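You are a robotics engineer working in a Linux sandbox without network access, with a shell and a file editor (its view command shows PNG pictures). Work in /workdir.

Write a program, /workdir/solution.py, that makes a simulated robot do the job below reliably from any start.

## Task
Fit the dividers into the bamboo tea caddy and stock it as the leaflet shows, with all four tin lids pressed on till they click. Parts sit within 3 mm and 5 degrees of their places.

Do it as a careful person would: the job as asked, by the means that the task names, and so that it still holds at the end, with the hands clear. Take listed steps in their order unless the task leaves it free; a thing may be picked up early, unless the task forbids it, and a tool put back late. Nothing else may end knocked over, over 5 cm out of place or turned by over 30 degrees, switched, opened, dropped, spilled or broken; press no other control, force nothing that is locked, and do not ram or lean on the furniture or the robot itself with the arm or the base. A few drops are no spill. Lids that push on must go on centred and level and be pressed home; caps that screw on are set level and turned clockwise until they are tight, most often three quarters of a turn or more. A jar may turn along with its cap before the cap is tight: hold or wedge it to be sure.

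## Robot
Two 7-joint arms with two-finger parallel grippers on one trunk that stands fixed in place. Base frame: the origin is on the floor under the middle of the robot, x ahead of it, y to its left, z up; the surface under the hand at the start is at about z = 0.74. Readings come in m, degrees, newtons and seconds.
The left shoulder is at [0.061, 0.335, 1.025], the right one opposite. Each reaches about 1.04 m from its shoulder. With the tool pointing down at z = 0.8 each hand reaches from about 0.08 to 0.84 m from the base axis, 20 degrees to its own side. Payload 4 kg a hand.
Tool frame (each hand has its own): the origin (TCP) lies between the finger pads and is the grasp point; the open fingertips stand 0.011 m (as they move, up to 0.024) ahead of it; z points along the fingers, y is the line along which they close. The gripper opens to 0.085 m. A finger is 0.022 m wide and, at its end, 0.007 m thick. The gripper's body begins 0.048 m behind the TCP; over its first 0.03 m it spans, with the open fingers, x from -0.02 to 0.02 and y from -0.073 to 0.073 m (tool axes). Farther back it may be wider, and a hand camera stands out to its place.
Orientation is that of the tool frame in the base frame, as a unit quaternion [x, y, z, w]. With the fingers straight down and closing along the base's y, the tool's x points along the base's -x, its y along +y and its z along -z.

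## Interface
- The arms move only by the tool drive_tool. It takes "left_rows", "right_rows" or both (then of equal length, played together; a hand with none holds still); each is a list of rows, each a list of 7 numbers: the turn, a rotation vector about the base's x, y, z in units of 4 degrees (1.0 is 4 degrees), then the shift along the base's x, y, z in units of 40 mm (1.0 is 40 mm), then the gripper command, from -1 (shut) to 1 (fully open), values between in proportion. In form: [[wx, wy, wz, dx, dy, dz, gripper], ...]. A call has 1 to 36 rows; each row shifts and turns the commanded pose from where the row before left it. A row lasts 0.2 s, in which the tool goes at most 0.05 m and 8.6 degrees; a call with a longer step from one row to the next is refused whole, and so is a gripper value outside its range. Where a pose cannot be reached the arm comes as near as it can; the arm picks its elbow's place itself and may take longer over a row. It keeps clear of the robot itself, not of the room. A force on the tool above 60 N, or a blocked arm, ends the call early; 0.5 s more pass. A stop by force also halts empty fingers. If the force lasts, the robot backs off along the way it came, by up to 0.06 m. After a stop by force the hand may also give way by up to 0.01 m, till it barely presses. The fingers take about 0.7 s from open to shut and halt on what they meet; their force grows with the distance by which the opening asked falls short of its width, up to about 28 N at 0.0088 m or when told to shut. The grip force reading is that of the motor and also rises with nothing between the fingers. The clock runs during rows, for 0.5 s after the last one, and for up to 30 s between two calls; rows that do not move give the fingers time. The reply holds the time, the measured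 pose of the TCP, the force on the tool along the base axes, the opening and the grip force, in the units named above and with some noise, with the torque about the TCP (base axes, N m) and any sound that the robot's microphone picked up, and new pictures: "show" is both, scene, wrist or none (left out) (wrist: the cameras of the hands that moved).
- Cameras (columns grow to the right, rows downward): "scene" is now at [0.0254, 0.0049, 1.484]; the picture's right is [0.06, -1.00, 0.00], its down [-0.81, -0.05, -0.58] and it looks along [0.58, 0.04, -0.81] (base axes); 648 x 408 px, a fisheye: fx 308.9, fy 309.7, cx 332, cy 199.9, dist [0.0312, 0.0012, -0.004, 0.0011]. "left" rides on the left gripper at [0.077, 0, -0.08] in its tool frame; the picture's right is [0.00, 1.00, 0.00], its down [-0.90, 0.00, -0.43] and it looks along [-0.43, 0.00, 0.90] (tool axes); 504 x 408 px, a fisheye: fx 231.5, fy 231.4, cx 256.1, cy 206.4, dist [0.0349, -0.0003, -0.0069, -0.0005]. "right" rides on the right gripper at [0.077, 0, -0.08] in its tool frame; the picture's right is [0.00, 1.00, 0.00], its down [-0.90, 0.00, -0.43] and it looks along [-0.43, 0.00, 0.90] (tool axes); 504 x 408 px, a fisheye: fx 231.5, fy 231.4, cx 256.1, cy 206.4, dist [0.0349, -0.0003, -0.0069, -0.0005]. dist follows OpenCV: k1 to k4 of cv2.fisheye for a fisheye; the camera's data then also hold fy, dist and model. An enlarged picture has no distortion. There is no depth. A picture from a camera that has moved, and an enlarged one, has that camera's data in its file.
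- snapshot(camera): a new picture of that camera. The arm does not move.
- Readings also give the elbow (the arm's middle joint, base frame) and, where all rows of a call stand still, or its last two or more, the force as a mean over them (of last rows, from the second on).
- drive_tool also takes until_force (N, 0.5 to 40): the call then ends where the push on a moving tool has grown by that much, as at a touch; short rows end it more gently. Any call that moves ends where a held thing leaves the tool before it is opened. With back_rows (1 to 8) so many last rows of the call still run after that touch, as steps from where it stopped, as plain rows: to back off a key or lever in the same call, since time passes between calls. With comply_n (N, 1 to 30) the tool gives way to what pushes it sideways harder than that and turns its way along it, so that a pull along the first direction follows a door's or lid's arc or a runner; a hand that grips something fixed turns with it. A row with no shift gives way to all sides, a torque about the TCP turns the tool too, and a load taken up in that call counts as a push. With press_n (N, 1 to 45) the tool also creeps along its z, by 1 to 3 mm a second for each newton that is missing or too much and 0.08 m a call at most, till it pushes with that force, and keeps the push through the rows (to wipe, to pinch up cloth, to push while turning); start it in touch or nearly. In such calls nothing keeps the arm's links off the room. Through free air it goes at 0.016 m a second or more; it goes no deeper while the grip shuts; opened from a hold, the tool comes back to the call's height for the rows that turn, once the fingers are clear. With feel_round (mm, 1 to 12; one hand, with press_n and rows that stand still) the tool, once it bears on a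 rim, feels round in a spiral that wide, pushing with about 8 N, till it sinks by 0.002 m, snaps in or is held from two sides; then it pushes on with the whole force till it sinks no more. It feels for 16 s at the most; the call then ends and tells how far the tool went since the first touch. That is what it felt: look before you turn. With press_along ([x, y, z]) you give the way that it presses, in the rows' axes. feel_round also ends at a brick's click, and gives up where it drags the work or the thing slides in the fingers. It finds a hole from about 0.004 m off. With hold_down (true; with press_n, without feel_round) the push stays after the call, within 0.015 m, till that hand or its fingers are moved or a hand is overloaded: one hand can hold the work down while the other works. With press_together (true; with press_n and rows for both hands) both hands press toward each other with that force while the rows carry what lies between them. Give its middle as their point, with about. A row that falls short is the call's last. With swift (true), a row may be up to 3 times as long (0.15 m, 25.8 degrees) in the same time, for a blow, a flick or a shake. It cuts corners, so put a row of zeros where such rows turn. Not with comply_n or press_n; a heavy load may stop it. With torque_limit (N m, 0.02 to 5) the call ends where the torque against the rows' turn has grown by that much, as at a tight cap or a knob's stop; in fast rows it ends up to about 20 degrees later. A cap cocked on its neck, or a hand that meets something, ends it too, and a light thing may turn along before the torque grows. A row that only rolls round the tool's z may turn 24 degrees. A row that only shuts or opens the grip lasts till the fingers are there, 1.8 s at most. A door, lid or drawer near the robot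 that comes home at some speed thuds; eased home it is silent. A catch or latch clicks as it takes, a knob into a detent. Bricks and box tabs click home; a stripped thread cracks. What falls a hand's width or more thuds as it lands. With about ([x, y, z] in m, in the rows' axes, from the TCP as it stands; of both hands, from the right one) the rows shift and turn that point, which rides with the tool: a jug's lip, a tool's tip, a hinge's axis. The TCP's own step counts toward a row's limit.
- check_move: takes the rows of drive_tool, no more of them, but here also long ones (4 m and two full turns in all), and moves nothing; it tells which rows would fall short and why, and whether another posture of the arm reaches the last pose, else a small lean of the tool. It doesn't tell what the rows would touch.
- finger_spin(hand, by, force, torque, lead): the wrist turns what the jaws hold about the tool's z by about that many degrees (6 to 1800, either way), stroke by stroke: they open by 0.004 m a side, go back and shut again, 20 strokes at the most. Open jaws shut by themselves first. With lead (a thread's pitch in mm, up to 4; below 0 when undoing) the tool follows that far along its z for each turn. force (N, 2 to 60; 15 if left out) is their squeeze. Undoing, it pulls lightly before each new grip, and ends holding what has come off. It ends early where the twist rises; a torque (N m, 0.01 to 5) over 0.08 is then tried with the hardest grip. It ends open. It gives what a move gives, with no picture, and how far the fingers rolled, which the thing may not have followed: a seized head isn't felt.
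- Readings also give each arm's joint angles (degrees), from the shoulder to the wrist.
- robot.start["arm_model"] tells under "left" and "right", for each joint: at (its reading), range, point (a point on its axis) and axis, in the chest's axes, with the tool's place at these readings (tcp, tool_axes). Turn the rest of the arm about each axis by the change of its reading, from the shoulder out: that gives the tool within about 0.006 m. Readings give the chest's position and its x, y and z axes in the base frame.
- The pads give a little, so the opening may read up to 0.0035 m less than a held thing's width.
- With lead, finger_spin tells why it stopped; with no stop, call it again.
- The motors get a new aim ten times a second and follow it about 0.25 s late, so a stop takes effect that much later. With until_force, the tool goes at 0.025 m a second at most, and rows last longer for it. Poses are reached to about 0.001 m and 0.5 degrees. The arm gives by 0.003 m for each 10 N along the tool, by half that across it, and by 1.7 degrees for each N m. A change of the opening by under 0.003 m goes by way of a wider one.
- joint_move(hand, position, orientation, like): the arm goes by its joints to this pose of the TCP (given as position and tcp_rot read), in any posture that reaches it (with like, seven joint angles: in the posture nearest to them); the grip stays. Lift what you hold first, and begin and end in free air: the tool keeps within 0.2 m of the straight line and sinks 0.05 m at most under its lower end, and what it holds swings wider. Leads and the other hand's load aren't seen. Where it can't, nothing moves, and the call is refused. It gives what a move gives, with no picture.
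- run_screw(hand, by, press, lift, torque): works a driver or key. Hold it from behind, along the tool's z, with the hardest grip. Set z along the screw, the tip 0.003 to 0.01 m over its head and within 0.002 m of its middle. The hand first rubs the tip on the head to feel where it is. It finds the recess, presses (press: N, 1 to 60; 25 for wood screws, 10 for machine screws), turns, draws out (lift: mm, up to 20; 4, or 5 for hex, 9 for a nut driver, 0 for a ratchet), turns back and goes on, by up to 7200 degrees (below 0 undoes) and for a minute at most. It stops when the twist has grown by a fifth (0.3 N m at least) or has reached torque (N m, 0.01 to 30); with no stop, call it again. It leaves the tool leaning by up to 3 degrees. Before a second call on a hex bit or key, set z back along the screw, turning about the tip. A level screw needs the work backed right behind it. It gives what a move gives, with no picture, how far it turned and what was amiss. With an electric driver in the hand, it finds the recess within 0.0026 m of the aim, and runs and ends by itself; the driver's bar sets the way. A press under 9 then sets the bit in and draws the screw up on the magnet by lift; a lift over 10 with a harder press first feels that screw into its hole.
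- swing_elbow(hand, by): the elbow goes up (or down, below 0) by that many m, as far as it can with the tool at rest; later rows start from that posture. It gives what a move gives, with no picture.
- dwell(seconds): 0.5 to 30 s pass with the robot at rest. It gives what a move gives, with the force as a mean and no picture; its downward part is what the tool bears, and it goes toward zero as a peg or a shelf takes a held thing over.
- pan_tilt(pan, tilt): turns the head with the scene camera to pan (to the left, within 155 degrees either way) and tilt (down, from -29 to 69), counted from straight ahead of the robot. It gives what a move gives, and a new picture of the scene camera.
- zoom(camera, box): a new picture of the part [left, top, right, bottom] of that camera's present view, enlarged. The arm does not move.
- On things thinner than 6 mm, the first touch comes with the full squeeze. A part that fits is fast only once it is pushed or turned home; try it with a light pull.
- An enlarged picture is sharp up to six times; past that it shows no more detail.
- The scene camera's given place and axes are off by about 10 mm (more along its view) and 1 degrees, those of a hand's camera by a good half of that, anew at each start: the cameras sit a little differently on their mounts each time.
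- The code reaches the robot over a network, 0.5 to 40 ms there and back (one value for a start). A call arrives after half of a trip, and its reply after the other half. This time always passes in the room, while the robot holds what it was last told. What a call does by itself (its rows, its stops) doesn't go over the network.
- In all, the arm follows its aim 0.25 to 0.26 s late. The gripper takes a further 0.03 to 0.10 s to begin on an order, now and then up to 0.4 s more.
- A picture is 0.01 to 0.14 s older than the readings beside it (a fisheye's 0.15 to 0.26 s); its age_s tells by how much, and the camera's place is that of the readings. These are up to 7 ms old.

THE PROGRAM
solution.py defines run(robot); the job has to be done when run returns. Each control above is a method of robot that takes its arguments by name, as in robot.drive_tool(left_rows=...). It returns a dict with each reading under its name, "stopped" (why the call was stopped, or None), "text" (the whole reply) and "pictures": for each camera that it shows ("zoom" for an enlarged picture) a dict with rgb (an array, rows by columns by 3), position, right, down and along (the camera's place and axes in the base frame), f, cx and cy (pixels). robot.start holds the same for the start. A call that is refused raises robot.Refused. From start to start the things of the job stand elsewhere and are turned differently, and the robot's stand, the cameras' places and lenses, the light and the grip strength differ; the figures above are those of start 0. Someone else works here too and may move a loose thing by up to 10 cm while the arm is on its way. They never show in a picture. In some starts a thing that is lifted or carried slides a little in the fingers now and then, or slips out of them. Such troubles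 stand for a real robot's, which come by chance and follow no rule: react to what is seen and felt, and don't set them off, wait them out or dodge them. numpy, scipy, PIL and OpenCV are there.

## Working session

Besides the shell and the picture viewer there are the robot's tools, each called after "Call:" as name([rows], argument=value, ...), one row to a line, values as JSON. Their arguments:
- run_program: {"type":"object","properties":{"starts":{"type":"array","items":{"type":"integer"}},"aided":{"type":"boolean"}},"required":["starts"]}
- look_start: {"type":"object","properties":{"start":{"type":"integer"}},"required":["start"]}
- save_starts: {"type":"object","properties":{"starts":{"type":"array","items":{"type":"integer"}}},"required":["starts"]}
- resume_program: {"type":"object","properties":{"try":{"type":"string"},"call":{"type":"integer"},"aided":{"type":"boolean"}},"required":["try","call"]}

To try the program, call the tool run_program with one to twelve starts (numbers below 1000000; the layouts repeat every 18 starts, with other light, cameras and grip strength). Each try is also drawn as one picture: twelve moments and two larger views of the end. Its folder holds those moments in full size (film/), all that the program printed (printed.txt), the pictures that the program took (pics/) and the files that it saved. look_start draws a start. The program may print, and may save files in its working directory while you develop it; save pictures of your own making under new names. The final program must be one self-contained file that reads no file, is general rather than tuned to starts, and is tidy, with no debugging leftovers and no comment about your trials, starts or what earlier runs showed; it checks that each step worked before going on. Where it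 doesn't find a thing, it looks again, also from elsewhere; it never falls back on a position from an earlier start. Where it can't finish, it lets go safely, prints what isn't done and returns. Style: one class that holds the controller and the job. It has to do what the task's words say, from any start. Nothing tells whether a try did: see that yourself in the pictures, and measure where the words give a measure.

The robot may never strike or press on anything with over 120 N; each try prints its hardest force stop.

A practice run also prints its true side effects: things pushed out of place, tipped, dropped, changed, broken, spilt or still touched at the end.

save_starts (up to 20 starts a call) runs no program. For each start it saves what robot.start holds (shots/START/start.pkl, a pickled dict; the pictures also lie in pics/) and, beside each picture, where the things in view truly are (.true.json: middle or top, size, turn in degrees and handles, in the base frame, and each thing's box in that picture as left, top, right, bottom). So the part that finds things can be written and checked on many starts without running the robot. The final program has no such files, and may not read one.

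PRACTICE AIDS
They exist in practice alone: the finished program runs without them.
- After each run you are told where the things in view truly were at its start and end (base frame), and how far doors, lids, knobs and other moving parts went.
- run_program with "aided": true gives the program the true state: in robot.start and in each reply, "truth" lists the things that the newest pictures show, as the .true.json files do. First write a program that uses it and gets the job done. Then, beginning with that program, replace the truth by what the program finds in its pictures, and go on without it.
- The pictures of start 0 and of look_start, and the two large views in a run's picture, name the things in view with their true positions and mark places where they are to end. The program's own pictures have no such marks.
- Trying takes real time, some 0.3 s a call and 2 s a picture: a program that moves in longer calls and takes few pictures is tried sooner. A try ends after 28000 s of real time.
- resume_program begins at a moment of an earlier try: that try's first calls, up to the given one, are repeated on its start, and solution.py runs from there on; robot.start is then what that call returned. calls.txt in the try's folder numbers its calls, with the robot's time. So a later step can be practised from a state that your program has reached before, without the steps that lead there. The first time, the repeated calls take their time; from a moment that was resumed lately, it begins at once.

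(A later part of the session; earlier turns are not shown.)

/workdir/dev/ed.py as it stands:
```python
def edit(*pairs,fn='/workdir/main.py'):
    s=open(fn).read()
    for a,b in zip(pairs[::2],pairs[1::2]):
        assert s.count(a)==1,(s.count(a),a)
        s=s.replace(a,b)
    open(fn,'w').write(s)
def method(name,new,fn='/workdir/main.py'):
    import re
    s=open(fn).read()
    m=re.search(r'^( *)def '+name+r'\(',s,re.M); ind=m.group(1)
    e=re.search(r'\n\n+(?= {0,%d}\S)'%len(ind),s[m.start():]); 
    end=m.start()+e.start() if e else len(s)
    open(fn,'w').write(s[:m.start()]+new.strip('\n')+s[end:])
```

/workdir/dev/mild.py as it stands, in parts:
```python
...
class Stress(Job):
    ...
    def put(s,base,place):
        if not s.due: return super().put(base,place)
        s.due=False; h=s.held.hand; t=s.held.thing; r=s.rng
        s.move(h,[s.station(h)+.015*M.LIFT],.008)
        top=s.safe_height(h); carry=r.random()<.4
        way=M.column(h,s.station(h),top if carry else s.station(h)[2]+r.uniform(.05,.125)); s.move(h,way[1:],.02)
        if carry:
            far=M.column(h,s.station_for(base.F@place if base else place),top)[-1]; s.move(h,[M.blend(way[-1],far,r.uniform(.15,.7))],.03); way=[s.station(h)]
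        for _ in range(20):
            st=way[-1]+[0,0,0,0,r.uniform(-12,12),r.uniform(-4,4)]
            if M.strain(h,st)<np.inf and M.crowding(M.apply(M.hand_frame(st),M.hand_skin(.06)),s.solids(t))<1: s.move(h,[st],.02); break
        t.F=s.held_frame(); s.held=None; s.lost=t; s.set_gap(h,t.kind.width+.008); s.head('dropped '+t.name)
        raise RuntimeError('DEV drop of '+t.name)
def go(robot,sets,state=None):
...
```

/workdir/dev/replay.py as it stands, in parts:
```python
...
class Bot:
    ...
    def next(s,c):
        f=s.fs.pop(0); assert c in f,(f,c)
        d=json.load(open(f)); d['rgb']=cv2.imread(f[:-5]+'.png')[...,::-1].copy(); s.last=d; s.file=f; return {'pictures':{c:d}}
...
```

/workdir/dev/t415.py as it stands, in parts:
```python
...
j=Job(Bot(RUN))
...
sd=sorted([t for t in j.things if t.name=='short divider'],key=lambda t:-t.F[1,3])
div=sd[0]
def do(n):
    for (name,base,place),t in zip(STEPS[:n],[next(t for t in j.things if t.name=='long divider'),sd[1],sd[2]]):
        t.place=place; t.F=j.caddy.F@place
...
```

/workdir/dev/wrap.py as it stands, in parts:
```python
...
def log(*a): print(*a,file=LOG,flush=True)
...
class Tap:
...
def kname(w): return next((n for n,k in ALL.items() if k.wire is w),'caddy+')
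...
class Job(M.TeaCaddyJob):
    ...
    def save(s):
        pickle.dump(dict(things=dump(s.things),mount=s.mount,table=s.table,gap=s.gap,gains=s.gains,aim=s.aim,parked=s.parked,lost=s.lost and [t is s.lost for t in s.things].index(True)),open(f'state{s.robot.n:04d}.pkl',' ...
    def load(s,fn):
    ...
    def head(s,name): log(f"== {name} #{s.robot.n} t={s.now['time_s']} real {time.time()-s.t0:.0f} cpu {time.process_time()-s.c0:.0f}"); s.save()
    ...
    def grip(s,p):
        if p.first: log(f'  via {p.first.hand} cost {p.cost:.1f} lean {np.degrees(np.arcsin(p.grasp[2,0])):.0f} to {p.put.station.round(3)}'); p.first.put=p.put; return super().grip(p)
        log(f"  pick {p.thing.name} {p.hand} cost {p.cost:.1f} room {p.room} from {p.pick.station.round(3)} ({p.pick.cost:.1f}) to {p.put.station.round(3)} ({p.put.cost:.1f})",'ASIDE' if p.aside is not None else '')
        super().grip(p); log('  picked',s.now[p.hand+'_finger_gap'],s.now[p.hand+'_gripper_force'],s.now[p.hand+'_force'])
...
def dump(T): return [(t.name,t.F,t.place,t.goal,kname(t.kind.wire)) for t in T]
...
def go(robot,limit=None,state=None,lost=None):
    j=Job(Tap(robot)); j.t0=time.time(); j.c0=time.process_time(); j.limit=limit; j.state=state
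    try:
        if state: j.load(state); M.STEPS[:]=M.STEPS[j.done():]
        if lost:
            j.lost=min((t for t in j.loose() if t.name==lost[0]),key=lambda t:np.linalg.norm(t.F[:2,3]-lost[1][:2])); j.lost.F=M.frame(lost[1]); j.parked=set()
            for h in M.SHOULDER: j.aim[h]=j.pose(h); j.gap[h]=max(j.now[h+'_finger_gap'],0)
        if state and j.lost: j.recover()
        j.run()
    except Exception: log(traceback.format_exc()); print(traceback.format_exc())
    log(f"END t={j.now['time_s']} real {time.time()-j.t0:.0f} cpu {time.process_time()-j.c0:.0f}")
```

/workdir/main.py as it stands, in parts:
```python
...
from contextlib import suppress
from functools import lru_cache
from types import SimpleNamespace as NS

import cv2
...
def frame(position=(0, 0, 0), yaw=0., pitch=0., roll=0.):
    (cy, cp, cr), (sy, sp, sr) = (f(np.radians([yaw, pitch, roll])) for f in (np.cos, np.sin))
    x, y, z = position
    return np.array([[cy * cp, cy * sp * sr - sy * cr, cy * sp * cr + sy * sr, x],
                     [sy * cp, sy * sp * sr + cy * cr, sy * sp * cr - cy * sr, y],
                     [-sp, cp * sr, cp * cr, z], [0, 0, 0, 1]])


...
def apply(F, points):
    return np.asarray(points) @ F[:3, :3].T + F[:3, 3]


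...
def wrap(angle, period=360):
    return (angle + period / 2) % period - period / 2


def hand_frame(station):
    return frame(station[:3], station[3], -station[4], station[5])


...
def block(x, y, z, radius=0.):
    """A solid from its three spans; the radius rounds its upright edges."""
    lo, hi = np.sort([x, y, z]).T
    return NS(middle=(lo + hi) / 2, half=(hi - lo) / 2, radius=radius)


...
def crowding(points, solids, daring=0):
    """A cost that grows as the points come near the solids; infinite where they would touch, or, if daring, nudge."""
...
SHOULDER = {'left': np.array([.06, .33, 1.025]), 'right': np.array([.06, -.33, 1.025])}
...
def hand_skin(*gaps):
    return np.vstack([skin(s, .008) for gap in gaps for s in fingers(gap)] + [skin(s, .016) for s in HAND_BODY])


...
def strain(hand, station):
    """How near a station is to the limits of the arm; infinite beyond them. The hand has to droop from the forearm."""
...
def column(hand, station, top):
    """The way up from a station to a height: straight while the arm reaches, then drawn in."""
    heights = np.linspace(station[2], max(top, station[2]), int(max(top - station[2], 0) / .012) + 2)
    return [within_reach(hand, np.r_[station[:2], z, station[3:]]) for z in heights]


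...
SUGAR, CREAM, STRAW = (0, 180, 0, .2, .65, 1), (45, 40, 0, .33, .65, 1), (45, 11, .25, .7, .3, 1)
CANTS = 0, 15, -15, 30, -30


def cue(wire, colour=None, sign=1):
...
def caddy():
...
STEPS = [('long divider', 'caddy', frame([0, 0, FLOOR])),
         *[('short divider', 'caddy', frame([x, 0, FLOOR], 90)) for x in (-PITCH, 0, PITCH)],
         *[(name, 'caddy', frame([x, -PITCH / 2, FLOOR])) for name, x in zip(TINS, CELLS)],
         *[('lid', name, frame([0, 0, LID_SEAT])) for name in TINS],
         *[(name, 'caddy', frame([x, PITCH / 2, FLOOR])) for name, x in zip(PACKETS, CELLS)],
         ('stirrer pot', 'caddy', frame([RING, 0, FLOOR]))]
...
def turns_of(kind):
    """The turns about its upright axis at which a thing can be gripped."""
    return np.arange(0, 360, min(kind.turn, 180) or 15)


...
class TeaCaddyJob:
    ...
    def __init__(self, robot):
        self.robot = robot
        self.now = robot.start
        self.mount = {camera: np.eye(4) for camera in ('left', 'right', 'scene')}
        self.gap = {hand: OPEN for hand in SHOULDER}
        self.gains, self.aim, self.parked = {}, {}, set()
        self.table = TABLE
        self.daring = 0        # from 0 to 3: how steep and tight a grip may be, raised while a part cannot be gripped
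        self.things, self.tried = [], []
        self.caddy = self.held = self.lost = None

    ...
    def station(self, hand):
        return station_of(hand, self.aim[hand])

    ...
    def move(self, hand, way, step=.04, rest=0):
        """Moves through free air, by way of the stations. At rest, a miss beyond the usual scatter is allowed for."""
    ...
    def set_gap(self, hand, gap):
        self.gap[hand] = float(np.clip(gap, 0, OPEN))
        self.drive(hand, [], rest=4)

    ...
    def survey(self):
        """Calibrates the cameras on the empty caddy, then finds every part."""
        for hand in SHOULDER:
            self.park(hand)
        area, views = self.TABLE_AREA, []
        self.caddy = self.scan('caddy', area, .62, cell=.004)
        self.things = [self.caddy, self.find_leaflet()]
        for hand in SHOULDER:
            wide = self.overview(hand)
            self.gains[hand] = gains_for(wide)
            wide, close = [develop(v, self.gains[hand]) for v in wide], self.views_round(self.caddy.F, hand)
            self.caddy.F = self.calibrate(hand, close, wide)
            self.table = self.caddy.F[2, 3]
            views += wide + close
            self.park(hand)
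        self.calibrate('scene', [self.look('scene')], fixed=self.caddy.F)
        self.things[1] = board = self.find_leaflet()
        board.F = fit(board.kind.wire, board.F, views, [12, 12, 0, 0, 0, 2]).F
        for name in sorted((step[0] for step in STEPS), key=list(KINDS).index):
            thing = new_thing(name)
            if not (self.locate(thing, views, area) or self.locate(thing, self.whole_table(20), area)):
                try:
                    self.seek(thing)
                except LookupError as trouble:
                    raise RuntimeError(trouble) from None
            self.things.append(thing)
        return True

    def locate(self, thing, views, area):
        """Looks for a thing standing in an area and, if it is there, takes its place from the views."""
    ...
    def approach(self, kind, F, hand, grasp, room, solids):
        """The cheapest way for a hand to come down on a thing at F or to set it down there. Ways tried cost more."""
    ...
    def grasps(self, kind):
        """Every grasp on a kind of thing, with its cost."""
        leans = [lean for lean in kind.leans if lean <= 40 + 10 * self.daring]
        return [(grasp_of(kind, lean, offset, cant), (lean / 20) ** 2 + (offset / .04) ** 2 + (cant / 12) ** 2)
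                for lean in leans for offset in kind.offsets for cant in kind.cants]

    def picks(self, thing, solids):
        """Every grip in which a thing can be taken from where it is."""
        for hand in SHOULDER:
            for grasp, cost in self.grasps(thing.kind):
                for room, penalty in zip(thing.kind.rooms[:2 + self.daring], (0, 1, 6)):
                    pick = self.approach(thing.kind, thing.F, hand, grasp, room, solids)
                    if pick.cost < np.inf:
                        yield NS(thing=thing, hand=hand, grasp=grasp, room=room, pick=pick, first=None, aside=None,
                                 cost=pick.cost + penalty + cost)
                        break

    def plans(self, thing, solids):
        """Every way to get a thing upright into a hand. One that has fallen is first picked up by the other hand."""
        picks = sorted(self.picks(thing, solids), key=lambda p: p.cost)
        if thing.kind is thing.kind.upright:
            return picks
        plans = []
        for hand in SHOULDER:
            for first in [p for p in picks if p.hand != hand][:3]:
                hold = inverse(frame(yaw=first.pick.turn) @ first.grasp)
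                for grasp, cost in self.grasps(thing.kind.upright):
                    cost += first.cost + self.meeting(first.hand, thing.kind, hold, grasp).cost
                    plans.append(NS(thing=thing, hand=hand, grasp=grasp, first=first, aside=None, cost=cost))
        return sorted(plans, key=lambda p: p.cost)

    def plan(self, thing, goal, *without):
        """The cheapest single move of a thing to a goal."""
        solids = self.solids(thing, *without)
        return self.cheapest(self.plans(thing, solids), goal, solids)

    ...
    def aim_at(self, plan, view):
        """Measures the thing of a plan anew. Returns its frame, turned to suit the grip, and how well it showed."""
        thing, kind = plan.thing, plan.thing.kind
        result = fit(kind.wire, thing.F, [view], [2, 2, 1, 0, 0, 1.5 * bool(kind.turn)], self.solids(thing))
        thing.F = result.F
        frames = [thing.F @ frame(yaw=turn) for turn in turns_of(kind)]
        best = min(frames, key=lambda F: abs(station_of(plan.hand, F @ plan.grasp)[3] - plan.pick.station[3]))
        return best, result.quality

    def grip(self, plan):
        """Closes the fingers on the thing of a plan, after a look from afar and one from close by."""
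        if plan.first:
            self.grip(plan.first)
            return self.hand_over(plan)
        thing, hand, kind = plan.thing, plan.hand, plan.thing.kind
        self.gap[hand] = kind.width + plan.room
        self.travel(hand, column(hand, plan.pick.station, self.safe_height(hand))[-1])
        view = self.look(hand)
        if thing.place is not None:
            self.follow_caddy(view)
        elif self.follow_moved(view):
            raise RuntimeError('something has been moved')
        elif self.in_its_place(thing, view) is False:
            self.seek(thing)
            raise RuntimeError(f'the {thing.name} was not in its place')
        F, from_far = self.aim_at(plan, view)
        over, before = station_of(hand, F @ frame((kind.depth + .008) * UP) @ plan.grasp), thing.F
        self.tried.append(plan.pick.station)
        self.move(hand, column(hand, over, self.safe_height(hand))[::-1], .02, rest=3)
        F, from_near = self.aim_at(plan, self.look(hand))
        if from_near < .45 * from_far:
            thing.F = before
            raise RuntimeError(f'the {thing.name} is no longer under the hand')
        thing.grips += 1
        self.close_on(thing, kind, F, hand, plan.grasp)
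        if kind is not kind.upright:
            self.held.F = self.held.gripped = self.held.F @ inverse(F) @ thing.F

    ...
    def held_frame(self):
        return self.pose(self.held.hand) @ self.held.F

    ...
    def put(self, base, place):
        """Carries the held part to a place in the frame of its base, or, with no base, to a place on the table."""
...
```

View /workdir/tmp/a.png

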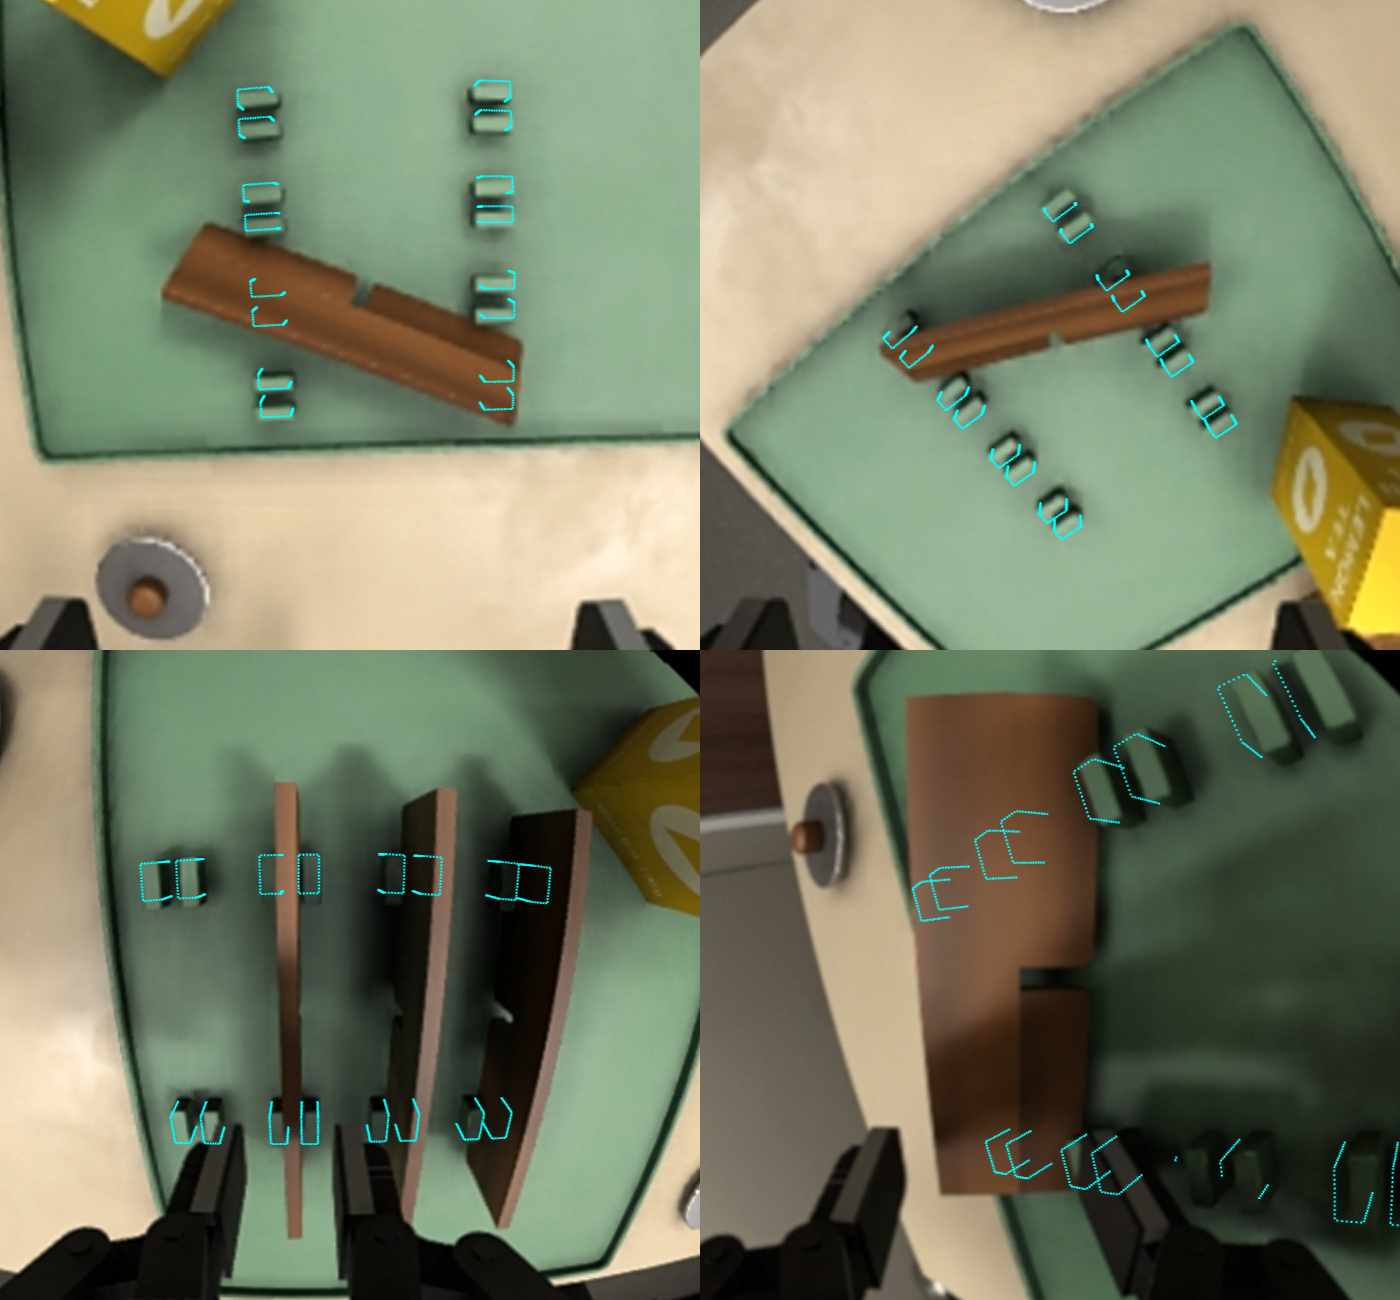

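```bash
cd /workdir/dev; python - <<'E'
from ed import *
method('picks','''
    def picks(self, thing, solids):
        """Every grip in which a thing can be taken from where it is. One that only leans may be taken as if it stood."""
        ways = [(thing.kind, np.eye(4))]
        if thing.kind is not thing.kind.upright:
            solids = solids + (self.pegs if self.daring < 2 else [])
            if (thing.F @ thing.kind.rest)[2, 2] > .5:
                ways.append((thing.kind.upright, thing.kind.rest))
        for (kind, rest), hand in product(ways, SHOULDER):
            for grasp, cost in self.grasps(kind):
                for room, penalty in zip(kind.rooms[:2 + self.daring], (0, 1, 6)):
                    pick = self.approach(kind, thing.F @ rest, hand, grasp, room, solids)
                    if pick.cost < np.inf:
                        yield NS(thing=thing, kind=kind, rest=rest, hand=hand, grasp=grasp, room=room, pick=pick,
                                 first=None, aside=None, cost=pick.cost + penalty + cost)
                        break
''')
edit('''"""Every grip in which a thing can be taken from where it is. One that only leans may be taken as if it stood."""''',
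'''"""Every grip in which a thing can be taken from where it is. If it only leans, also as if it stood."""''',
'''from functools import lru_cache
''','''from functools import lru_cache
from itertools import product
''',
'''        if thing.kind is thing.kind.upright:
            return picks
        plans = []
        for hand in SHOULDER:
            for first in [p for p in picks if p.hand != hand][:3]:
''','''        plans = [p for p in picks if p.kind is thing.kind.upright]
        for hand in SHOULDER:
            for first in [p for p in picks if p.hand != hand and p.kind is not thing.kind.upright][:3]:
''',
'''        frames = [thing.F @ frame(yaw=turn) for turn in turns_of(kind)]
''','''        frames = [thing.F @ plan.rest @ frame(yaw=turn) for turn in turns_of(plan.kind)]
''',
'''        thing, hand, kind = plan.thing, plan.hand, plan.thing.kind
''','''        thing, hand, kind = plan.thing, plan.hand, plan.kind
''',
'''        self.things, self.tried = [], []
''','''        self.things, self.pegs, self.tried = [], [], []
''',
'''            self.things.append(thing)
        return True
''','''            self.things.append(thing)
        self.pegs = [(t.F, peg) for t in self.things if t.kind.family == 'divider' for peg in PEGS]
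        return True
''',
'''CANTS = 0, 15, -15, 30, -30
''','''CANTS = 0, 15, -15, 30, -30
PEGS = [block((s * .041, s * .05), (-.008, .008), (0, .009)) for s in (1, -1)]        # of the rack, round a divider
''')
edit("mount=s.mount,table=s.table,gap=s.gap","mount=s.mount,pegs=s.pegs,table=s.table,gap=s.gap",fn='/workdir/dev/wrap.py')
edit('''log(f"  pick {p.thing.name} {p.hand}''','''log(f"  pick {kname(p.kind.wire)} {p.hand}''',fn='/workdir/dev/wrap.py')
E
cat > t415b.py <<'E'
from t415 import *
import time
j.pegs=[(t.F,p) for t in j.things if t.kind.family=='divider' for p in PEGS]
do(3); div.kind=div.kind.upright.fallen[0]
for F in (frame([.6098,.4192,.7606],-21.6,.1,47.4),frame([.6103,.4196,.7603],-21.8,-.1,54.5),frame([.6103,.4196,.7603],-21.8,-.1,35),frame([.6103,.4196,.7603],158,-.1,50),frame([.6103,.4196,.7603],170,-.1,60),frame([.6,.41,.755],-10,0,0)):
    div.F=F; t0=time.time()
    P=sorted(j.picks(div,j.solids(div)),key=lambda p:p.cost); print(len(P))
    for p in P[:3]: print('   ',W.kname(p.kind.wire),p.hand,round(p.cost,1),p.room,p.grasp[:3,3].round(3),p.pick.station.round(3).tolist())
    p=j.plan(div,j.caddy.F@STEPS[3][2]); print('   plan',p.cost,p.cost<np.inf and (bool(p.first),p.hand,p.grasp[:3,3].round(3),p.put.station.round(2).tolist()),round(time.time()-t0,1))
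div.F=frame([.6098,.4192,.7606],-21.6,.1,47.4)
for t,(n,b,pl) in zip([next(t for t in j.things if t.name=='long divider'),sd[1],sd[2]],STEPS): t.goal=pl
pickle.dump(dict(things=W.dump(j.things),mount=j.mount,pegs=j.pegs,table=j.table,gains=j.gains,lost=None),open('/workdir/tmp/st415.pkl','wb'))
E
python t415b.py; sed -n 146,156p ../runs/049_start415/calls.txt
```

```text
17
    short divider left 3.6 0.02 [-0.027  0.     0.048] [0.591, 0.444, 0.781, -14.795, 7.244, -43.025]
    short divider left 4.5 0.02 [-0.03   0.     0.049] [0.588, 0.445, 0.782, -7.766, 14.485, -44.354]
    short divider left 5.9 0.02 [-0.051  0.     0.048] [0.568, 0.453, 0.781, -14.795, 7.244, -43.025]
   plan 3.7380387955426007 (False, 'left', array([-0.027,  0.   ,  0.048]), [0.65, -0.02, 0.8, -6.24, 10.0, 0.0]) 0.4
20
    short divider left 2.4 0.02 [-0.024  0.     0.046] [0.592, 0.44, 0.782, -21.8, 0.1, -35.5]
    short divider left 2.7 0.02 [-0.027  0.     0.048] [0.59, 0.442, 0.783, -15.952, 8.227, -35.926]
    short divider left 3.2 0.02 [0.024 0.    0.046] [0.592, 0.44, 0.782, 158.2, -0.1, 35.5]
   plan 2.7441361996916473 (False, 'left', array([-0.024,  0.   ,  0.046]), [0.65, -0.02, 0.79, -6.24, 0.0, 0.0]) 0.3
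7
    short divider left 6.5 0.02 [-0.03   0.     0.049] [0.59, 0.45, 0.778, -5.192, 11.409, -56.685]
    short divider left 8.1 0.02 [-0.032  0.     0.049] [0.588, 0.451, 0.778, 3.524, 16.756, -58.812]
    short divider left 8.6 0.02 [-0.054  0.     0.049] [0.568, 0.458, 0.778, -5.192, 11.409, -56.685]
   plan 6.776999478576402 (False, 'left', array([-0.03 ,  0.   ,  0.049]), [0.64, -0.02, 0.8, -6.24, 20.0, 0.0]) 0.3
19
    short divider left 3.5 0.02 [-0.024  0.     0.046] [0.583, 0.416, 0.781, -22.0, -0.1, 40.0]
    short divider right 3.9 0.02 [-0.024  0.     0.046] [0.583, 0.416, 0.781, -22.0, -0.1, 40.0]
    short divider right 4.0 0.02 [-0.027  0.     0.048] [0.58, 0.416, 0.782, -28.465, 7.545, 40.421]
   plan 3.8460692659693416 (False, 'left', array([-0.024,  0.   ,  0.046]), [0.65, -0.02, 0.79, -6.24, 0.0, 0.0]) 0.8
7
    short divider left 1.8 0.02 [-0.024  0.     0.046] [0.585, 0.414, 0.783, -10.0, -0.1, 30.0]
    short divider left 2.6 0.02 [-0.027  0.     0.048] [0.582, 0.414, 0.784, -15.037, 8.55, 30.372]
    short divider left 3.2 0.02 [0.021 0.    0.048] [0.629, 0.405, 0.784, -15.037, 8.55, 30.372]
   plan 2.1560816201319044 (False, 'left', array([-0.024,  0.   ,  0.046]), [0.65, -0.02, 0.79, -6.24, 0.0, 0.0]) 0.3
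13
    short divider/0 left 3.7 0.008 [-0.061  0.     0.024] [0.539, 0.421, 0.779, -10.0, 10.0, 0.0]
    short divider/0 left 3.8 0.008 [0.043 0.    0.024] [0.642, 0.403, 0.779, -10.0, 10.0, 0.0]
    short divider/0 left 3.8 0.008 [-0.047  0.     0.024] [0.553, 0.418, 0.779, -10.0, 10.0, 0.0]
   plan 4.838380523612401 (True, 'right', array([-0.024,  0.   ,  0.046]), [0.65, -0.02, 0.79, -6.24, 0.0, 0.0]) 0.5
146 354.0 s drive_tool
147 355.5 s drive_tool
148 357.0 s drive_tool
149 359.5 s drive_tool
150 359.5 s snapshot
151 366.9 s drive_tool
152 373.0 s drive_tool
153 380.8 s drive_tool
154 382.3 s drive_tool
155 382.3 s snapshot
156 385.7 s drive_tool
```

```bash
cd /workdir; cat > solution.py <<'E'
import sys; sys.path.insert(0,'/workdir/dev'); import wrap
def run(robot): wrap.go(robot,limit=4,state='/workdir/tmp/st415.pkl',lost=('short divider',[.61,.42,.76]))
E
```

```text
(no output)
```

Call:
resume_program(try="049_start415", call=150)

```text
start 415: the program ran to its end; ended at 360 s after 2 calls; force stops 0; side effects: none; picture: runs/050_start415/film.png
truly, at the start (base frame, m): bamboo tea caddy middle [0.677, 0.02, 0.762], turned -96.0 degrees; long divider middle [0.597, 0.448, 0.766], turned 1.0 degrees; short divider middle [0.598, 0.41, 0.766], turned -89.0 degrees; short divider middle [0.599, 0.372, 0.766], turned -89.0 degrees; short divider middle [0.6, 0.334, 0.766], turned -89.0 degrees; black coffee tin middle [0.593, -0.298, 0.775], turned 158.0 degrees; blue sugar tin middle [0.688, -0.318, 0.775], turned -165.0 degrees; orange cocoa tin middle [0.491, -0.392, 0.775], turned -79.0 degrees; pink whitener tin middle [0.727, -0.527, 0.771], turned 160.0 degrees; red tea packet middle [0.518, 0.009, 0.797], turned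 0.0 degrees; green tea packet middle [0.87, -0.429, 0.797], turned -79.0 degrees; yellow tea packet middle [0.686, 0.277, 0.801], turned -130.0 degrees; purple tea packet middle [0.72, -0.23, 0.801], turned -90.0 degrees; stirrer pot middle [0.812, 0.316, 0.789], turned -87.0 degrees; tin lid middle [0.499, -0.544, 0.752], turned 18.0 degrees; tin lid middle [0.484, -0.279, 0.756], turned 103.0 degrees
truly, at the end (base frame, m): bamboo tea caddy middle [0.678, 0.02, 0.762], turned -96.0 degrees; long divider middle [0.681, 0.048, 0.77], turned -96.0 degrees; short divider middle [0.609, 0.415, 0.764], turned -111.0 degrees; short divider middle [0.681, 0.048, 0.77], turned -96.0 degrees; short divider middle [0.689, 0.117, 0.77], turned -96.0 degrees; black coffee tin middle [0.593, -0.298, 0.775], turned 158.0 degrees; blue sugar tin middle [0.688, -0.318, 0.775], turned -165.0 degrees; orange cocoa tin middle [0.491, -0.392, 0.775], turned -79.0 degrees; pink whitener tin middle [0.727, -0.527, 0.771], turned 160.0 degrees; red tea packet middle [0.518, 0.009, 0.797], turned 0.0 degrees; green tea packet middle [0.87, -0.429, 0.797], turned -79.0 degrees; yellow tea packet middle [0.686, 0.276, 0.801], turned -130.0 degrees; purple tea packet middle [0.72, -0.23, 0.801], turned -90.0 degrees; stirrer pot middle [0.812, 0.316, 0.789], turned -87.0 degrees; tin lid middle [0.499, -0.544, 0.752], turned 18.0 degrees; tin lid middle [0.484, -0.279, 0.756], turned 103.0 degrees
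Traceback (most recent call last):
  File "/workdir/dev/wrap.py", line 126, in go
    if state and j.lost: j.recover()
                         ~~~~~~~~~^^
  File "/workdir/dev/wrap.py", line 83, in recover
    super().recover()
    ~~~~~~~~~~~~~~~^^
  File "/workdir/main.py", line 1527, in recover
    self.seek(self.lost)
    ~~~~~~~~~^^^^^^^^^^^
  File "/workdir/main.py", line 1001, in seek
    before, views = thing.F, self.views_round(thing.F)
                             ~~~~~~~~~~~~~~~~^^^^^^^^^
  File "/workdir/main.py", line 877, in views_round
    views.append(self.look_from(hand, np.r_[place, heading, lean, 0]))
                 ~~~~~~~~~~~~~~^^^^^^^^^^^^^^^^^^^^^^^^^^^^^^^^^^^^^^
  File "/workdir/main.py", line 858, in look_from
    self.travel(hand, station)
    ~~~~~~~~~~~^^^^^^^^^^^^^^^
  File "/workdir/main.py", line 784, in travel
    self.park(OTHER[hand])
    ~~~~~~~~~^^^^^^^^^^^^^
  File "/workdir/main.py", line 819, in park
    self.cross(hand, station)
    ~~~~~~~~~~^^^^^^^^^^^^^^^
  File "/workdir/main.py", line 802, in cross
    return self.move(hand, way, rest=3)
           ~~~~~~~~~^^^^^^^^^^^^^^^^^^^
  File "/workdir/main.py", line 753, in move
    if not self.drive(hand, paced([self.station(hand), *way], step, eased=True), rest):
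           ~~~~~~~~~~^^^^^^^^^^^^^^^^^^^^^^^^^^^^^^^^^^^^^^^^^^^^^^^^^^^^^^^^^^^^^^^^^
  File "/workdir/main.py", line 731, in drive
    self.now = self.robot.drive_tool(**{hand + '_rows': rows[first:first + 36]}, **options)
               ~~~~~~~~~~~~~~~~~~~~~^^^^^^^^^^^^^^^^^^^^^^^^^^^^^^^^^^^^^^^^^^^^^^^^^^^^^^^
  File "/workdir/dev/wrap.py", line 17, in f
    o=getattr(s.r,n)(**k); s.n+=1
Refused: 1.004705882352941 is not a number from -1 to 1
```

```bash
cd /workdir/dev; sed -i "s/j.gap\[h\]=max(j.now\[h+'_finger_gap'\],0)/j.gap[h]=float(np.clip(j.now[h+'_finger_gap'],0,.085))/" wrap.py; grep -c "np.clip(j.now" wrap.py
```

```text
1
```

Call:
resume_program(try="049_start415", call=150)

```text
start 415: the program ran to its end; ended at 480 s after 42 calls; force stops 0; side effects: none; picture: runs/051_start415/film.png
truly, at the start (base frame, m): bamboo tea caddy middle [0.677, 0.02, 0.762], turned -96.0 degrees; long divider middle [0.597, 0.448, 0.766], turned 1.0 degrees; short divider middle [0.598, 0.41, 0.766], turned -89.0 degrees; short divider middle [0.599, 0.372, 0.766], turned -89.0 degrees; short divider middle [0.6, 0.334, 0.766], turned -89.0 degrees; black coffee tin middle [0.593, -0.298, 0.775], turned 158.0 degrees; blue sugar tin middle [0.688, -0.318, 0.775], turned -165.0 degrees; orange cocoa tin middle [0.491, -0.392, 0.775], turned -79.0 degrees; pink whitener tin middle [0.727, -0.527, 0.771], turned 160.0 degrees; red tea packet middle [0.518, 0.009, 0.797], turned 0.0 degrees; green tea packet middle [0.87, -0.429, 0.797], turned -79.0 degrees; yellow tea packet middle [0.686, 0.277, 0.801], turned -130.0 degrees; purple tea packet middle [0.72, -0.23, 0.801], turned -90.0 degrees; stirrer pot middle [0.812, 0.316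, 0.789], turned -87.0 degrees; tin lid middle [0.499, -0.544, 0.752], turned 18.0 degrees; tin lid middle [0.484, -0.279, 0.756], turned 103.0 degrees
truly, at the end (base frame, m): bamboo tea caddy middle [0.678, 0.02, 0.762], turned -96.0 degrees; long divider middle [0.682, 0.048, 0.77], turned -96.0 degrees; short divider middle [0.675, -0.021, 0.77], turned -96.0 degrees; short divider middle [0.682, 0.048, 0.77], turned -96.0 degrees; short divider middle [0.689, 0.116, 0.77], turned -96.0 degrees; black coffee tin middle [0.593, -0.298, 0.775], turned 158.0 degrees; blue sugar tin middle [0.688, -0.318, 0.775], turned -165.0 degrees; orange cocoa tin middle [0.491, -0.392, 0.775], turned -79.0 degrees; pink whitener tin middle [0.727, -0.527, 0.771], turned 160.0 degrees; red tea packet middle [0.518, 0.009, 0.797], turned 0.0 degrees; green tea packet middle [0.87, -0.429, 0.797], turned -79.0 degrees; yellow tea packet middle [0.686, 0.276, 0.801], turned -130.0 degrees; purple tea packet middle [0.72, -0.23, 0.801], turned -90.0 degrees; stirrer pot middle [0.812, 0.316, 0.789], turned -87.0 degrees; tin lid middle [0.499, -0.544, 0.752], turned 18.0 degrees; tin lid middle [0.484, -0.279, 0.756], turned 103.0 degrees
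Stopped: dev limit. Not done: black tin, blue tin, orange tin, pink tin, lid, lid, lid, lid, red packet, green packet, yellow packet, purple packet, stirrer pot, the last check
```

```bash
cd /workdir; cut -c1-230 runs/051_start415/dev.txt | grep -v "    look" | head -70
```

```text
  LOST at [610.0 420.0 760.0 | 0.0 0.0 0.0]
  LOST truth []
  FOUND True short divider/0 [609.4 416.8 760.6 | -21.5 0.1 50.4]  [4, 6, 8, 10, 12] cpu 31
      fit yellow packet q=0.77 n=154 d=[-1.0 -0.6 0.4 | 0.5 0.0 0.0]
      fit lid q=0.80 n=72 d=[0.1 -0.3 0.1 | -0.0 0.0 0.0]
      fit lid q=0.62 n=72 d=[0.5 -0.6 0.1 | -0.0 0.0 0.0]
      fit short divider/0 q=0.84 n=178 d=[0.2 -0.1 -0.4 | 0.1 0.0 -0.0]
== short divider #15 t=420.1 real 99 cpu 31
  pick short divider left cost 3.2 room 0.02 from [  0.592   0.438   0.781 -21.515  -0.073 -39.567] (2.5) to [ 0.649 -0.016  0.794 -6.241  0.     0.   ] (0.4) 
      fit short divider/0 q=0.75 n=178 d=[-0.5 -0.6 -0.1 | -0.1 0.0 -0.0]
      fit short divider/0 q=0.75 n=178 d=[-0.5 -0.6 -0.1 | -0.1 0.0 -0.0]
      fit short divider/0 q=0.76 n=178 d=[-0.5 -0.9 -0.2 | -0.1 0.0 -0.0]
      fit short divider/0 q=0.70 n=178 d=[-0.1 0.9 0.7 | -0.3 0.0 -0.0]
    closed {'left': ([-0.5, -1.3, 1.2], 0.0052, [-34, 72, -24, 48, -6, 90, 44])}
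  picked 0.0052 22.4 [-0.5, -1.3, 1.2]
    lifted {'left_force': [-0.8, -0.3, 0.3], 'left_mean force': [-0.01, 0.24, -0.37], 'left_gripper_force': 22.2}
      fit caddy+ q=0.82 n=773 d=[0.9 -0.1 -0.8 | -0.1 0.1 -0.1]
      fit caddy+ q=0.61 n=693 d=[-0.7 0.5 0.2 | 0.1 -0.1 -0.0]
      fit short divider q=0.59 n=336 d=[0.4 0.1 1.0 | -0.0 -0.5 0.3]
      fit short divider q=0.59 n=336 d=[0.4 0.1 1.0 | -0.0 -0.5 0.3]
      fit short divider q=0.59 n=336 d=[0.4 0.1 1.0 | -0.0 -0.5 0.3]
      fit short divider q=0.59 n=336 d=[0.4 0.1 1.0 | -0.0 -0.5 0.3]
    held [0.4 0.1 1.0 | -0.0 -0.5 0.3]  caddy  
      fit caddy+ q=0.84 n=720 d=[0.1 -0.4 0.4 | 0.0 0.1 -0.1]
      fit caddy+ q=0.63 n=440 d=[-0.8 0.8 0.3 | 0.0 -0.0 -0.0]
      fit short divider q=0.55 n=324 d=[-0.1 0.2 1.4 | 0.1 -0.4 0.1]
      fit short divider q=0.55 n=324 d=[-0.1 0.2 1.4 | 0.1 -0.4 0.1]
      fit short divider q=0.55 n=324 d=[-0.4 0.2 0.3 | 0.1 -0.0 -0.1]
      fit short divider q=0.56 n=324 d=[-0.5 0.2 0.4 | 0.1 0.0 -0.1]
    held [-0.1 0.3 1.4 | 0.0 -0.5 0.3]  caddy  
     #36 t=461.7 drive_tool {'until_force': 8} ([0.6502, -0.0177, 0.7928], [-0.6, -1.0, 0.7], 0.0048) stopped in row 7 (left hand): touch 
      fit caddy+ q=0.83 n=788 d=[0.1 0.6 -0.2 | 0.2 0.1 -0.1]
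      fit short divider q=0.67 n=158 d=[-0.2 0.2 1.0 | 0.2 0.1 0.2]
  misfit short divider 0.0 [0.0 -0.1 0.0 | -0.2 0.0 0.0] 
== black tin #40 t=467.3 real 180 cpu 33
  !! Stopped: dev limit. Not done: black tin, blue tin, orange tin, pink tin, lid, lid, lid, lid, red packet, green packet, yellow packet, purple packet, stirrer pot, the last check
END t=480.0 real 191 cpu 33
```

```bash
cd /workdir; cp main.py tmp/main_051.py; cat > dev/rack.py <<'E'
"""development only: lets go of dividers over the rack to practise the recovery"""
from wrap import *
import os
class Stress(Job):
    def stock(s,parts,base,place):
        s.step+=1; s.due=s.step in s.drops
        super().stock(parts,base,place)
    def put(s,base,place):
        if not s.due: return super().put(base,place)
        s.due=False; h=s.held.hand; t=s.held.thing; r=s.rng
        s.move(h,[s.station(h)+.015*M.LIFT],.008)
        way=M.column(h,s.station(h),s.station(h)[2]+r.uniform(.04,.08)); s.move(h,way[1:],.02)
        for _ in range(20):
            st=way[-1]+[r.uniform(-.01,.01),r.uniform(-.012,.012),0,r.uniform(-20,20),r.uniform(-8,8),r.uniform(-5,5)]
            if M.strain(h,st)<np.inf and M.crowding(M.apply(M.hand_frame(st),np.vstack([s.held.skin,M.hand_skin(.02)])),s.solids(t))<3: s.move(h,[st],.02); break
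        t.F=s.held_frame(); s.held=None; s.lost=t; s.set_gap(h,t.kind.width+.008); s.head('dropped '+t.name)
        raise RuntimeError('DEV drop of '+t.name)
def go(robot,sets):
    j=Stress(Tap(robot)); j.t0=time.time(); j.c0=time.process_time(); j.limit=4; j.state=None
    n=int(os.getcwd().split('start')[-1]); j.rng=np.random.default_rng(n); j.drops=sets[n]; j.step=-1
    try: j.run()
    except Exception: log(traceback.format_exc()); print(traceback.format_exc())
    log(f"END t={j.now['time_s']} real {time.time()-j.t0:.0f} cpu {time.process_time()-j.c0:.0f}")
E
cat > solution.py <<'E'
import sys; sys.path.insert(0,'/workdir/dev'); import rack
def run(robot): rack.go(robot,{402:[0,1,3],403:[1,2,3],404:[0,2,3],405:[1,2,3]})
E
```

```text
(no output)
```

Call:
run_program(starts=[402,403,404,405], aided=true)

```text
start 402: the program ran to its end; ended at 849 s after 328 calls; force stops 1, the hardest at 60 N; side effects: tea whitener lid on the floor; picture: runs/052_start402/film.png
truly, at the start (base frame, m): bamboo tea caddy middle [0.501, 0.108, 0.762], turned 123.0 degrees; long divider middle [0.525, 0.538, 0.766], turned 0.0 degrees; short divider middle [0.525, 0.5, 0.766], turned -90.0 degrees; short divider middle [0.525, 0.462, 0.766], turned -90.0 degrees; short divider middle [0.525, 0.424, 0.766], turned -90.0 degrees; black coffee tin middle [0.572, -0.416, 0.771], turned -101.0 degrees; blue sugar tin middle [0.536, -0.176, 0.775], turned -82.0 degrees; orange cocoa tin middle [0.506, -0.285, 0.775], turned 164.0 degrees; pink whitener tin middle [0.408, -0.303, 0.775], turned -90.0 degrees; red tea packet middle [0.637, -0.177, 0.801], turned -107.0 degrees; green tea packet middle [0.719, -0.426, 0.797], turned -89.0 degrees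; yellow tea packet middle [0.641, 0.435, 0.801], turned -180.0 degrees; purple tea packet middle [0.804, -0.321, 0.797], turned 149.0 degrees; stirrer pot middle [0.507, 0.35, 0.793], turned -124.0 degrees; tin lid middle [0.408, -0.22, 0.755], turned -90.0 degrees; tin lid middle [0.408, -0.137, 0.755], turned -90.0 degrees
truly, at the end (base frame, m): bamboo tea caddy middle [0.501, 0.109, 0.762], turned 123.0 degrees; long divider middle [0.517, 0.085, 0.77], turned 123.0 degrees; short divider middle [0.516, 0.085, 0.77], turned -57.0 degrees; short divider middle [0.554, 0.027, 0.77], turned -57.0 degrees; short divider middle [0.48, 0.143, 0.77], turned 123.0 degrees; black coffee tin middle [0.572, -0.416, 0.771], turned -101.0 degrees; blue sugar tin middle [0.536, -0.176, 0.775], turned -82.0 degrees; orange cocoa tin middle [0.506, -0.285, 0.775], turned 164.0 degrees; pink whitener tin middle [0.408, -0.303, 0.775], turned -90.0 degrees; red tea packet middle [0.637, -0.177, 0.801], turned -107.0 degrees; green tea packet middle [0.719, -0.426, 0.797], turned -89.0 degrees; yellow tea packet middle [0.642, 0.43, 0.801], turned -179.0 degrees; purple tea packet middle [0.804, -0.321, 0.797], turned 149.0 degrees; stirrer pot middle [0.508, 0.344, 0.793], turned -124.0 degrees; tin lid middle [0.408, -0.22, 0.755], turned -90.0 degrees; tin lid middle [0.408, -0.137, 0.755], turned -90.0 degrees
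Trying again: DEV drop of long divider.
Trying again: the fingers missed the long divider.
Trying again: the long divider could not be gripped.
Trying again: something has been moved.
Trying again: the fingers missed the long divider.
Trying again: DEV drop of short divider.
Trying again: DEV drop of short divider.
Trying again: the short divider could not be gripped.
Stopped: dev limit. Not done: black tin, blue tin, orange tin, pink tin, lid, lid, lid, lid, red packet, green packet, yellow packet, purple packet, stirrer pot, the last check

start 403: the program ran to its end; ended at 900 s after 315 calls; force stops 0; side effects: none; picture: runs/052_start403/film.png
truly, at the start (base frame, m): bamboo tea caddy middle [0.593, 0.052, 0.762], turned -91.0 degrees; long divider middle [0.575, 0.488, 0.766], turned 0.0 degrees; short divider middle [0.575, 0.45, 0.766], turned -90.0 degrees; short divider middle [0.575, 0.412, 0.766], turned -90.0 degrees; short divider middle [0.575, 0.374, 0.766], turned -90.0 degrees; black coffee tin middle [0.461, -0.216, 0.775], turned -94.0 degrees; blue sugar tin middle [0.695, -0.178, 0.775], turned 86.0 degrees; orange cocoa tin middle [0.564, -0.23, 0.775], turned -23.0 degrees; pink whitener tin middle [0.682, -0.46, 0.771], turned -1.0 degrees; red tea packet middle [0.635, -0.333, 0.801], turned -4.0 degrees; green tea packet middle [0.842, -0.332, 0.797], turned 19.0 degrees; yellow tea packet middle [0.522, 0.603, 0.797], turned -157.0 degrees; purple tea packet middle [0.838, -0.215, 0.797], turned -110.0 degrees; stirrer pot middle [0.43, 0.188, 0.789], turned -174.0 degrees; tin lid middle [0.56, -0.446, 0.752], turned 17.0 degrees; tin lid middle [0.414, -0.092, 0.752], turned 97.0 degrees
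truly, at the end (base frame, m): bamboo tea caddy middle [0.593, 0.052, 0.762], turned -91.0 degrees; long divider middle [0.595, 0.081, 0.77], turned -91.0 degrees; short divider middle [0.819, 0.022, 0.802], turned -176.0 degrees; short divider middle [0.595, 0.081, 0.77], turned 88.0 degrees; short divider middle [0.596, 0.149, 0.77], turned -91.0 degrees; black coffee tin middle [0.461, -0.216, 0.775], turned -94.0 degrees; blue sugar tin middle [0.695, -0.178, 0.775], turned 86.0 degrees; orange cocoa tin middle [0.564, -0.23, 0.775], turned -23.0 degrees; pink whitener tin middle [0.682, -0.46, 0.771], turned -1.0 degrees; red tea packet middle [0.635, -0.333, 0.801], turned -4.0 degrees; green tea packet middle [0.842, -0.332, 0.797], turned 19.0 degrees; yellow tea packet middle [0.522, 0.603, 0.797], turned -157.0 degrees; purple tea packet middle [0.838, -0.215, 0.797], turned -110.0 degrees; stirrer pot middle [0.43, 0.188, 0.789], turned -174.0 degrees; tin lid middle [0.56, -0.446, 0.752], turned 17.0 degrees; tin lid middle [0.414, -0.092, 0.752], turned 97.0 degrees
Trying again: DEV drop of short divider.
Trying again: DEV drop of short divider.
Trying again: DEV drop of short divider.
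Stopped: the short divider is nowhere to be seen. Not done: short divider, black tin, blue tin, orange tin, pink tin, lid, lid, lid, lid, red packet, green packet, yellow packet, purple packet, stirrer pot, the last check

start 404: the program ran to its end; ended at 890 s after 273 calls; force stops 0; side effects: none; picture: runs/052_start404/film.png
truly, at the start (base frame, m): bamboo tea caddy middle [0.622, 0.108, 0.762], turned -86.0 degrees; long divider middle [0.571, 0.55, 0.766], turned -1.0 degrees; short divider middle [0.57, 0.512, 0.766], turned -91.0 degrees; short divider middle [0.569, 0.474, 0.766], turned -91.0 degrees; short divider middle [0.568, 0.436, 0.766], turned -91.0 degrees; black coffee tin middle [0.579, -0.164, 0.775], turned -122.0 degrees; blue sugar tin middle [0.54, -0.409, 0.771], turned -55.0 degrees; orange cocoa tin middle [0.463, -0.13, 0.775], turned 0.0 degrees; pink whitener tin middle [0.538, -0.311, 0.775], turned -3.0 degrees; red tea packet middle [0.422, -0.027, 0.797], turned 171.0 degrees; green tea packet middle [0.627, -0.291, 0.801], turned 35.0 degrees; yellow tea packet middle [0.685, 0.367, 0.801], turned -91.0 degrees; purple tea packet middle [0.676, -0.16, 0.801], turned -145.0 degrees; stirrer pot middle [0.53, 0.357, 0.793], turned -37.0 degrees; tin lid middle [0.458, -0.22, 0.755], turned -90.0 degrees; tin lid middle [0.454, 0.072, 0.752], turned -75.0 degrees
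truly, at the end (base frame, m): bamboo tea caddy middle [0.622, 0.108, 0.762], turned -86.0 degrees; long divider middle [0.563, 0.541, 0.766], turned 0.0 degrees; short divider middle [0.563, 0.527, 0.766], turned -90.0 degrees; short divider middle [0.562, 0.489, 0.766], turned -90.0 degrees; short divider middle [0.563, 0.451, 0.766], turned -90.0 degrees; black coffee tin middle [0.579, -0.164, 0.775], turned -122.0 degrees; blue sugar tin middle [0.54, -0.409, 0.771], turned -55.0 degrees; orange cocoa tin middle [0.463, -0.13, 0.775], turned 0.0 degrees; pink whitener tin middle [0.538, -0.311, 0.775], turned -3.0 degrees; red tea packet middle [0.422, -0.027, 0.797], turned 171.0 degrees; green tea packet middle [0.627, -0.291, 0.801], turned 35.0 degrees; yellow tea packet middle [0.681, 0.383, 0.801], turned -90.0 degrees; purple tea packet middle [0.676, -0.16, 0.801], turned -145.0 degrees; stirrer pot middle [0.527, 0.37, 0.793], turned -36.0 degrees; tin lid middle [0.458, -0.22, 0.755], turned -90.0 degrees; tin lid middle [0.454, 0.072, 0.752], turned -75.0 degrees
Trying again: DEV drop of long divider.
Trying again: the long divider could not be gripped.
Trying again: the long divider could not be gripped.
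Trying again: the long divider could not be gripped.
Trying again: the fingers missed the long divider.
Trying again: the fingers missed the long divider.
Trying again: the long divider could not be gripped.
Trying again: the fingers missed the long divider.
Trying again: the fingers missed the long divider.
Trying again: the long divider could not be gripped.
Trying again: the fingers missed the long divider.
Trying again: something has been moved.
Trying again: the long divider was not in its place.
Trying again: the fingers missed the long divider.
Trying again: the long divider could not be gripped.
Trying again: the fingers missed the long divider.
Stopped: 16 tries failed. Not done: long divider, short divider, short divider, short divider, black tin, blue tin, orange tin, pink tin, lid, lid, lid, lid, red packet, green packet, yellow packet, purple packet, stirrer pot, the last check

start 405: the program ran to its end; ended at 1357 s after 457 calls; force stops 0; side effects: none; picture: runs/052_start405/film.png
truly, at the start (base frame, m): bamboo tea caddy middle [0.47, 0.049, 0.762], turned 167.0 degrees; long divider middle [0.475, 0.438, 0.766], turned 0.0 degrees; short divider middle [0.475, 0.4, 0.766], turned -90.0 degrees; short divider middle [0.475, 0.362, 0.766], turned -90.0 degrees; short divider middle [0.475, 0.324, 0.766], turned -90.0 degrees; black coffee tin middle [0.4, -0.529, 0.771], turned 40.0 degrees; blue sugar tin middle [0.487, -0.126, 0.771], turned -17.0 degrees; orange cocoa tin middle [0.447, -0.279, 0.775], turned -86.0 degrees; pink whitener tin middle [0.311, -0.152, 0.771], turned -53.0 degrees; red tea packet middle [0.423, -0.392, 0.801], turned 92.0 degrees; green tea packet middle [0.76, -0.349, 0.797],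 turned -62.0 degrees; yellow tea packet middle [0.593, 0.257, 0.801], turned -90.0 degrees; purple tea packet middle [0.591, -0.526, 0.797], turned 179.0 degrees; stirrer pot middle [0.793, 0.359, 0.789], turned -85.0 degrees; tin lid middle [0.346, -0.318, 0.756], turned -177.0 degrees; tin lid middle [0.358, -0.237, 0.755], turned -90.0 degrees
truly, at the end (base frame, m): bamboo tea caddy middle [0.471, 0.048, 0.762], turned 167.0 degrees; long divider middle [0.5, 0.041, 0.77], turned -13.0 degrees; short divider middle [0.415, 0.382, 0.759], turned 94.0 degrees; short divider middle [0.5, 0.04, 0.77], turned 167.0 degrees; short divider middle [0.566, 0.025, 0.77], turned 166.0 degrees; black coffee tin middle [0.4, -0.529, 0.771], turned 40.0 degrees; blue sugar tin middle [0.487, -0.126, 0.771], turned -17.0 degrees; orange cocoa tin middle [0.447, -0.279, 0.775], turned -86.0 degrees; pink whitener tin middle [0.311, -0.152, 0.771], turned -53.0 degrees; red tea packet middle [0.423, -0.392, 0.801], turned 92.0 degrees; green tea packet middle [0.76, -0.349, 0.797], turned -62.0 degrees; yellow tea packet middle [0.55, 0.258, 0.801], turned -85.0 degrees; purple tea packet middle [0.591, -0.526, 0.797], turned 179.0 degrees; stirrer pot middle [0.793, 0.359, 0.789], turned -85.0 degrees; tin lid middle [0.346, -0.318, 0.756], turned -177.0 degrees; tin lid middle [0.358, -0.237, 0.755], turned -90.0 degrees
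Trying again: DEV drop of short divider.
Trying again: DEV drop of short divider.
Trying again: something has been moved.
Trying again: the fingers missed the short divider.
Trying again: the short divider could not be gripped.
Trying again: the short divider could not be gripped.
Trying again: the short divider could not be gripped.
Trying again: the short divider could not be gripped.
Trying again: the fingers met something beside the short divider.
Trying again: the fingers met something beside the short divider.
Trying again: the short divider could not be gripped.
Trying again: the short divider could not be gripped.
Trying again: the short divider could not be gripped.
Trying again: the short divider could not be gripped.
Trying again: something has been moved.
Trying again: the fingers met something beside the short divider.
Trying again: the short divider could not be gripped.
Trying again: the fingers met something beside the short divider.
Trying again: the fingers met something beside the short divider.
Stopped: 16 tries failed. Not done: short divider, black tin, blue tin, orange tin, pink tin, lid, lid, lid, lid, red packet, green packet, yellow packet, purple packet, stirrer pot, the last check
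```

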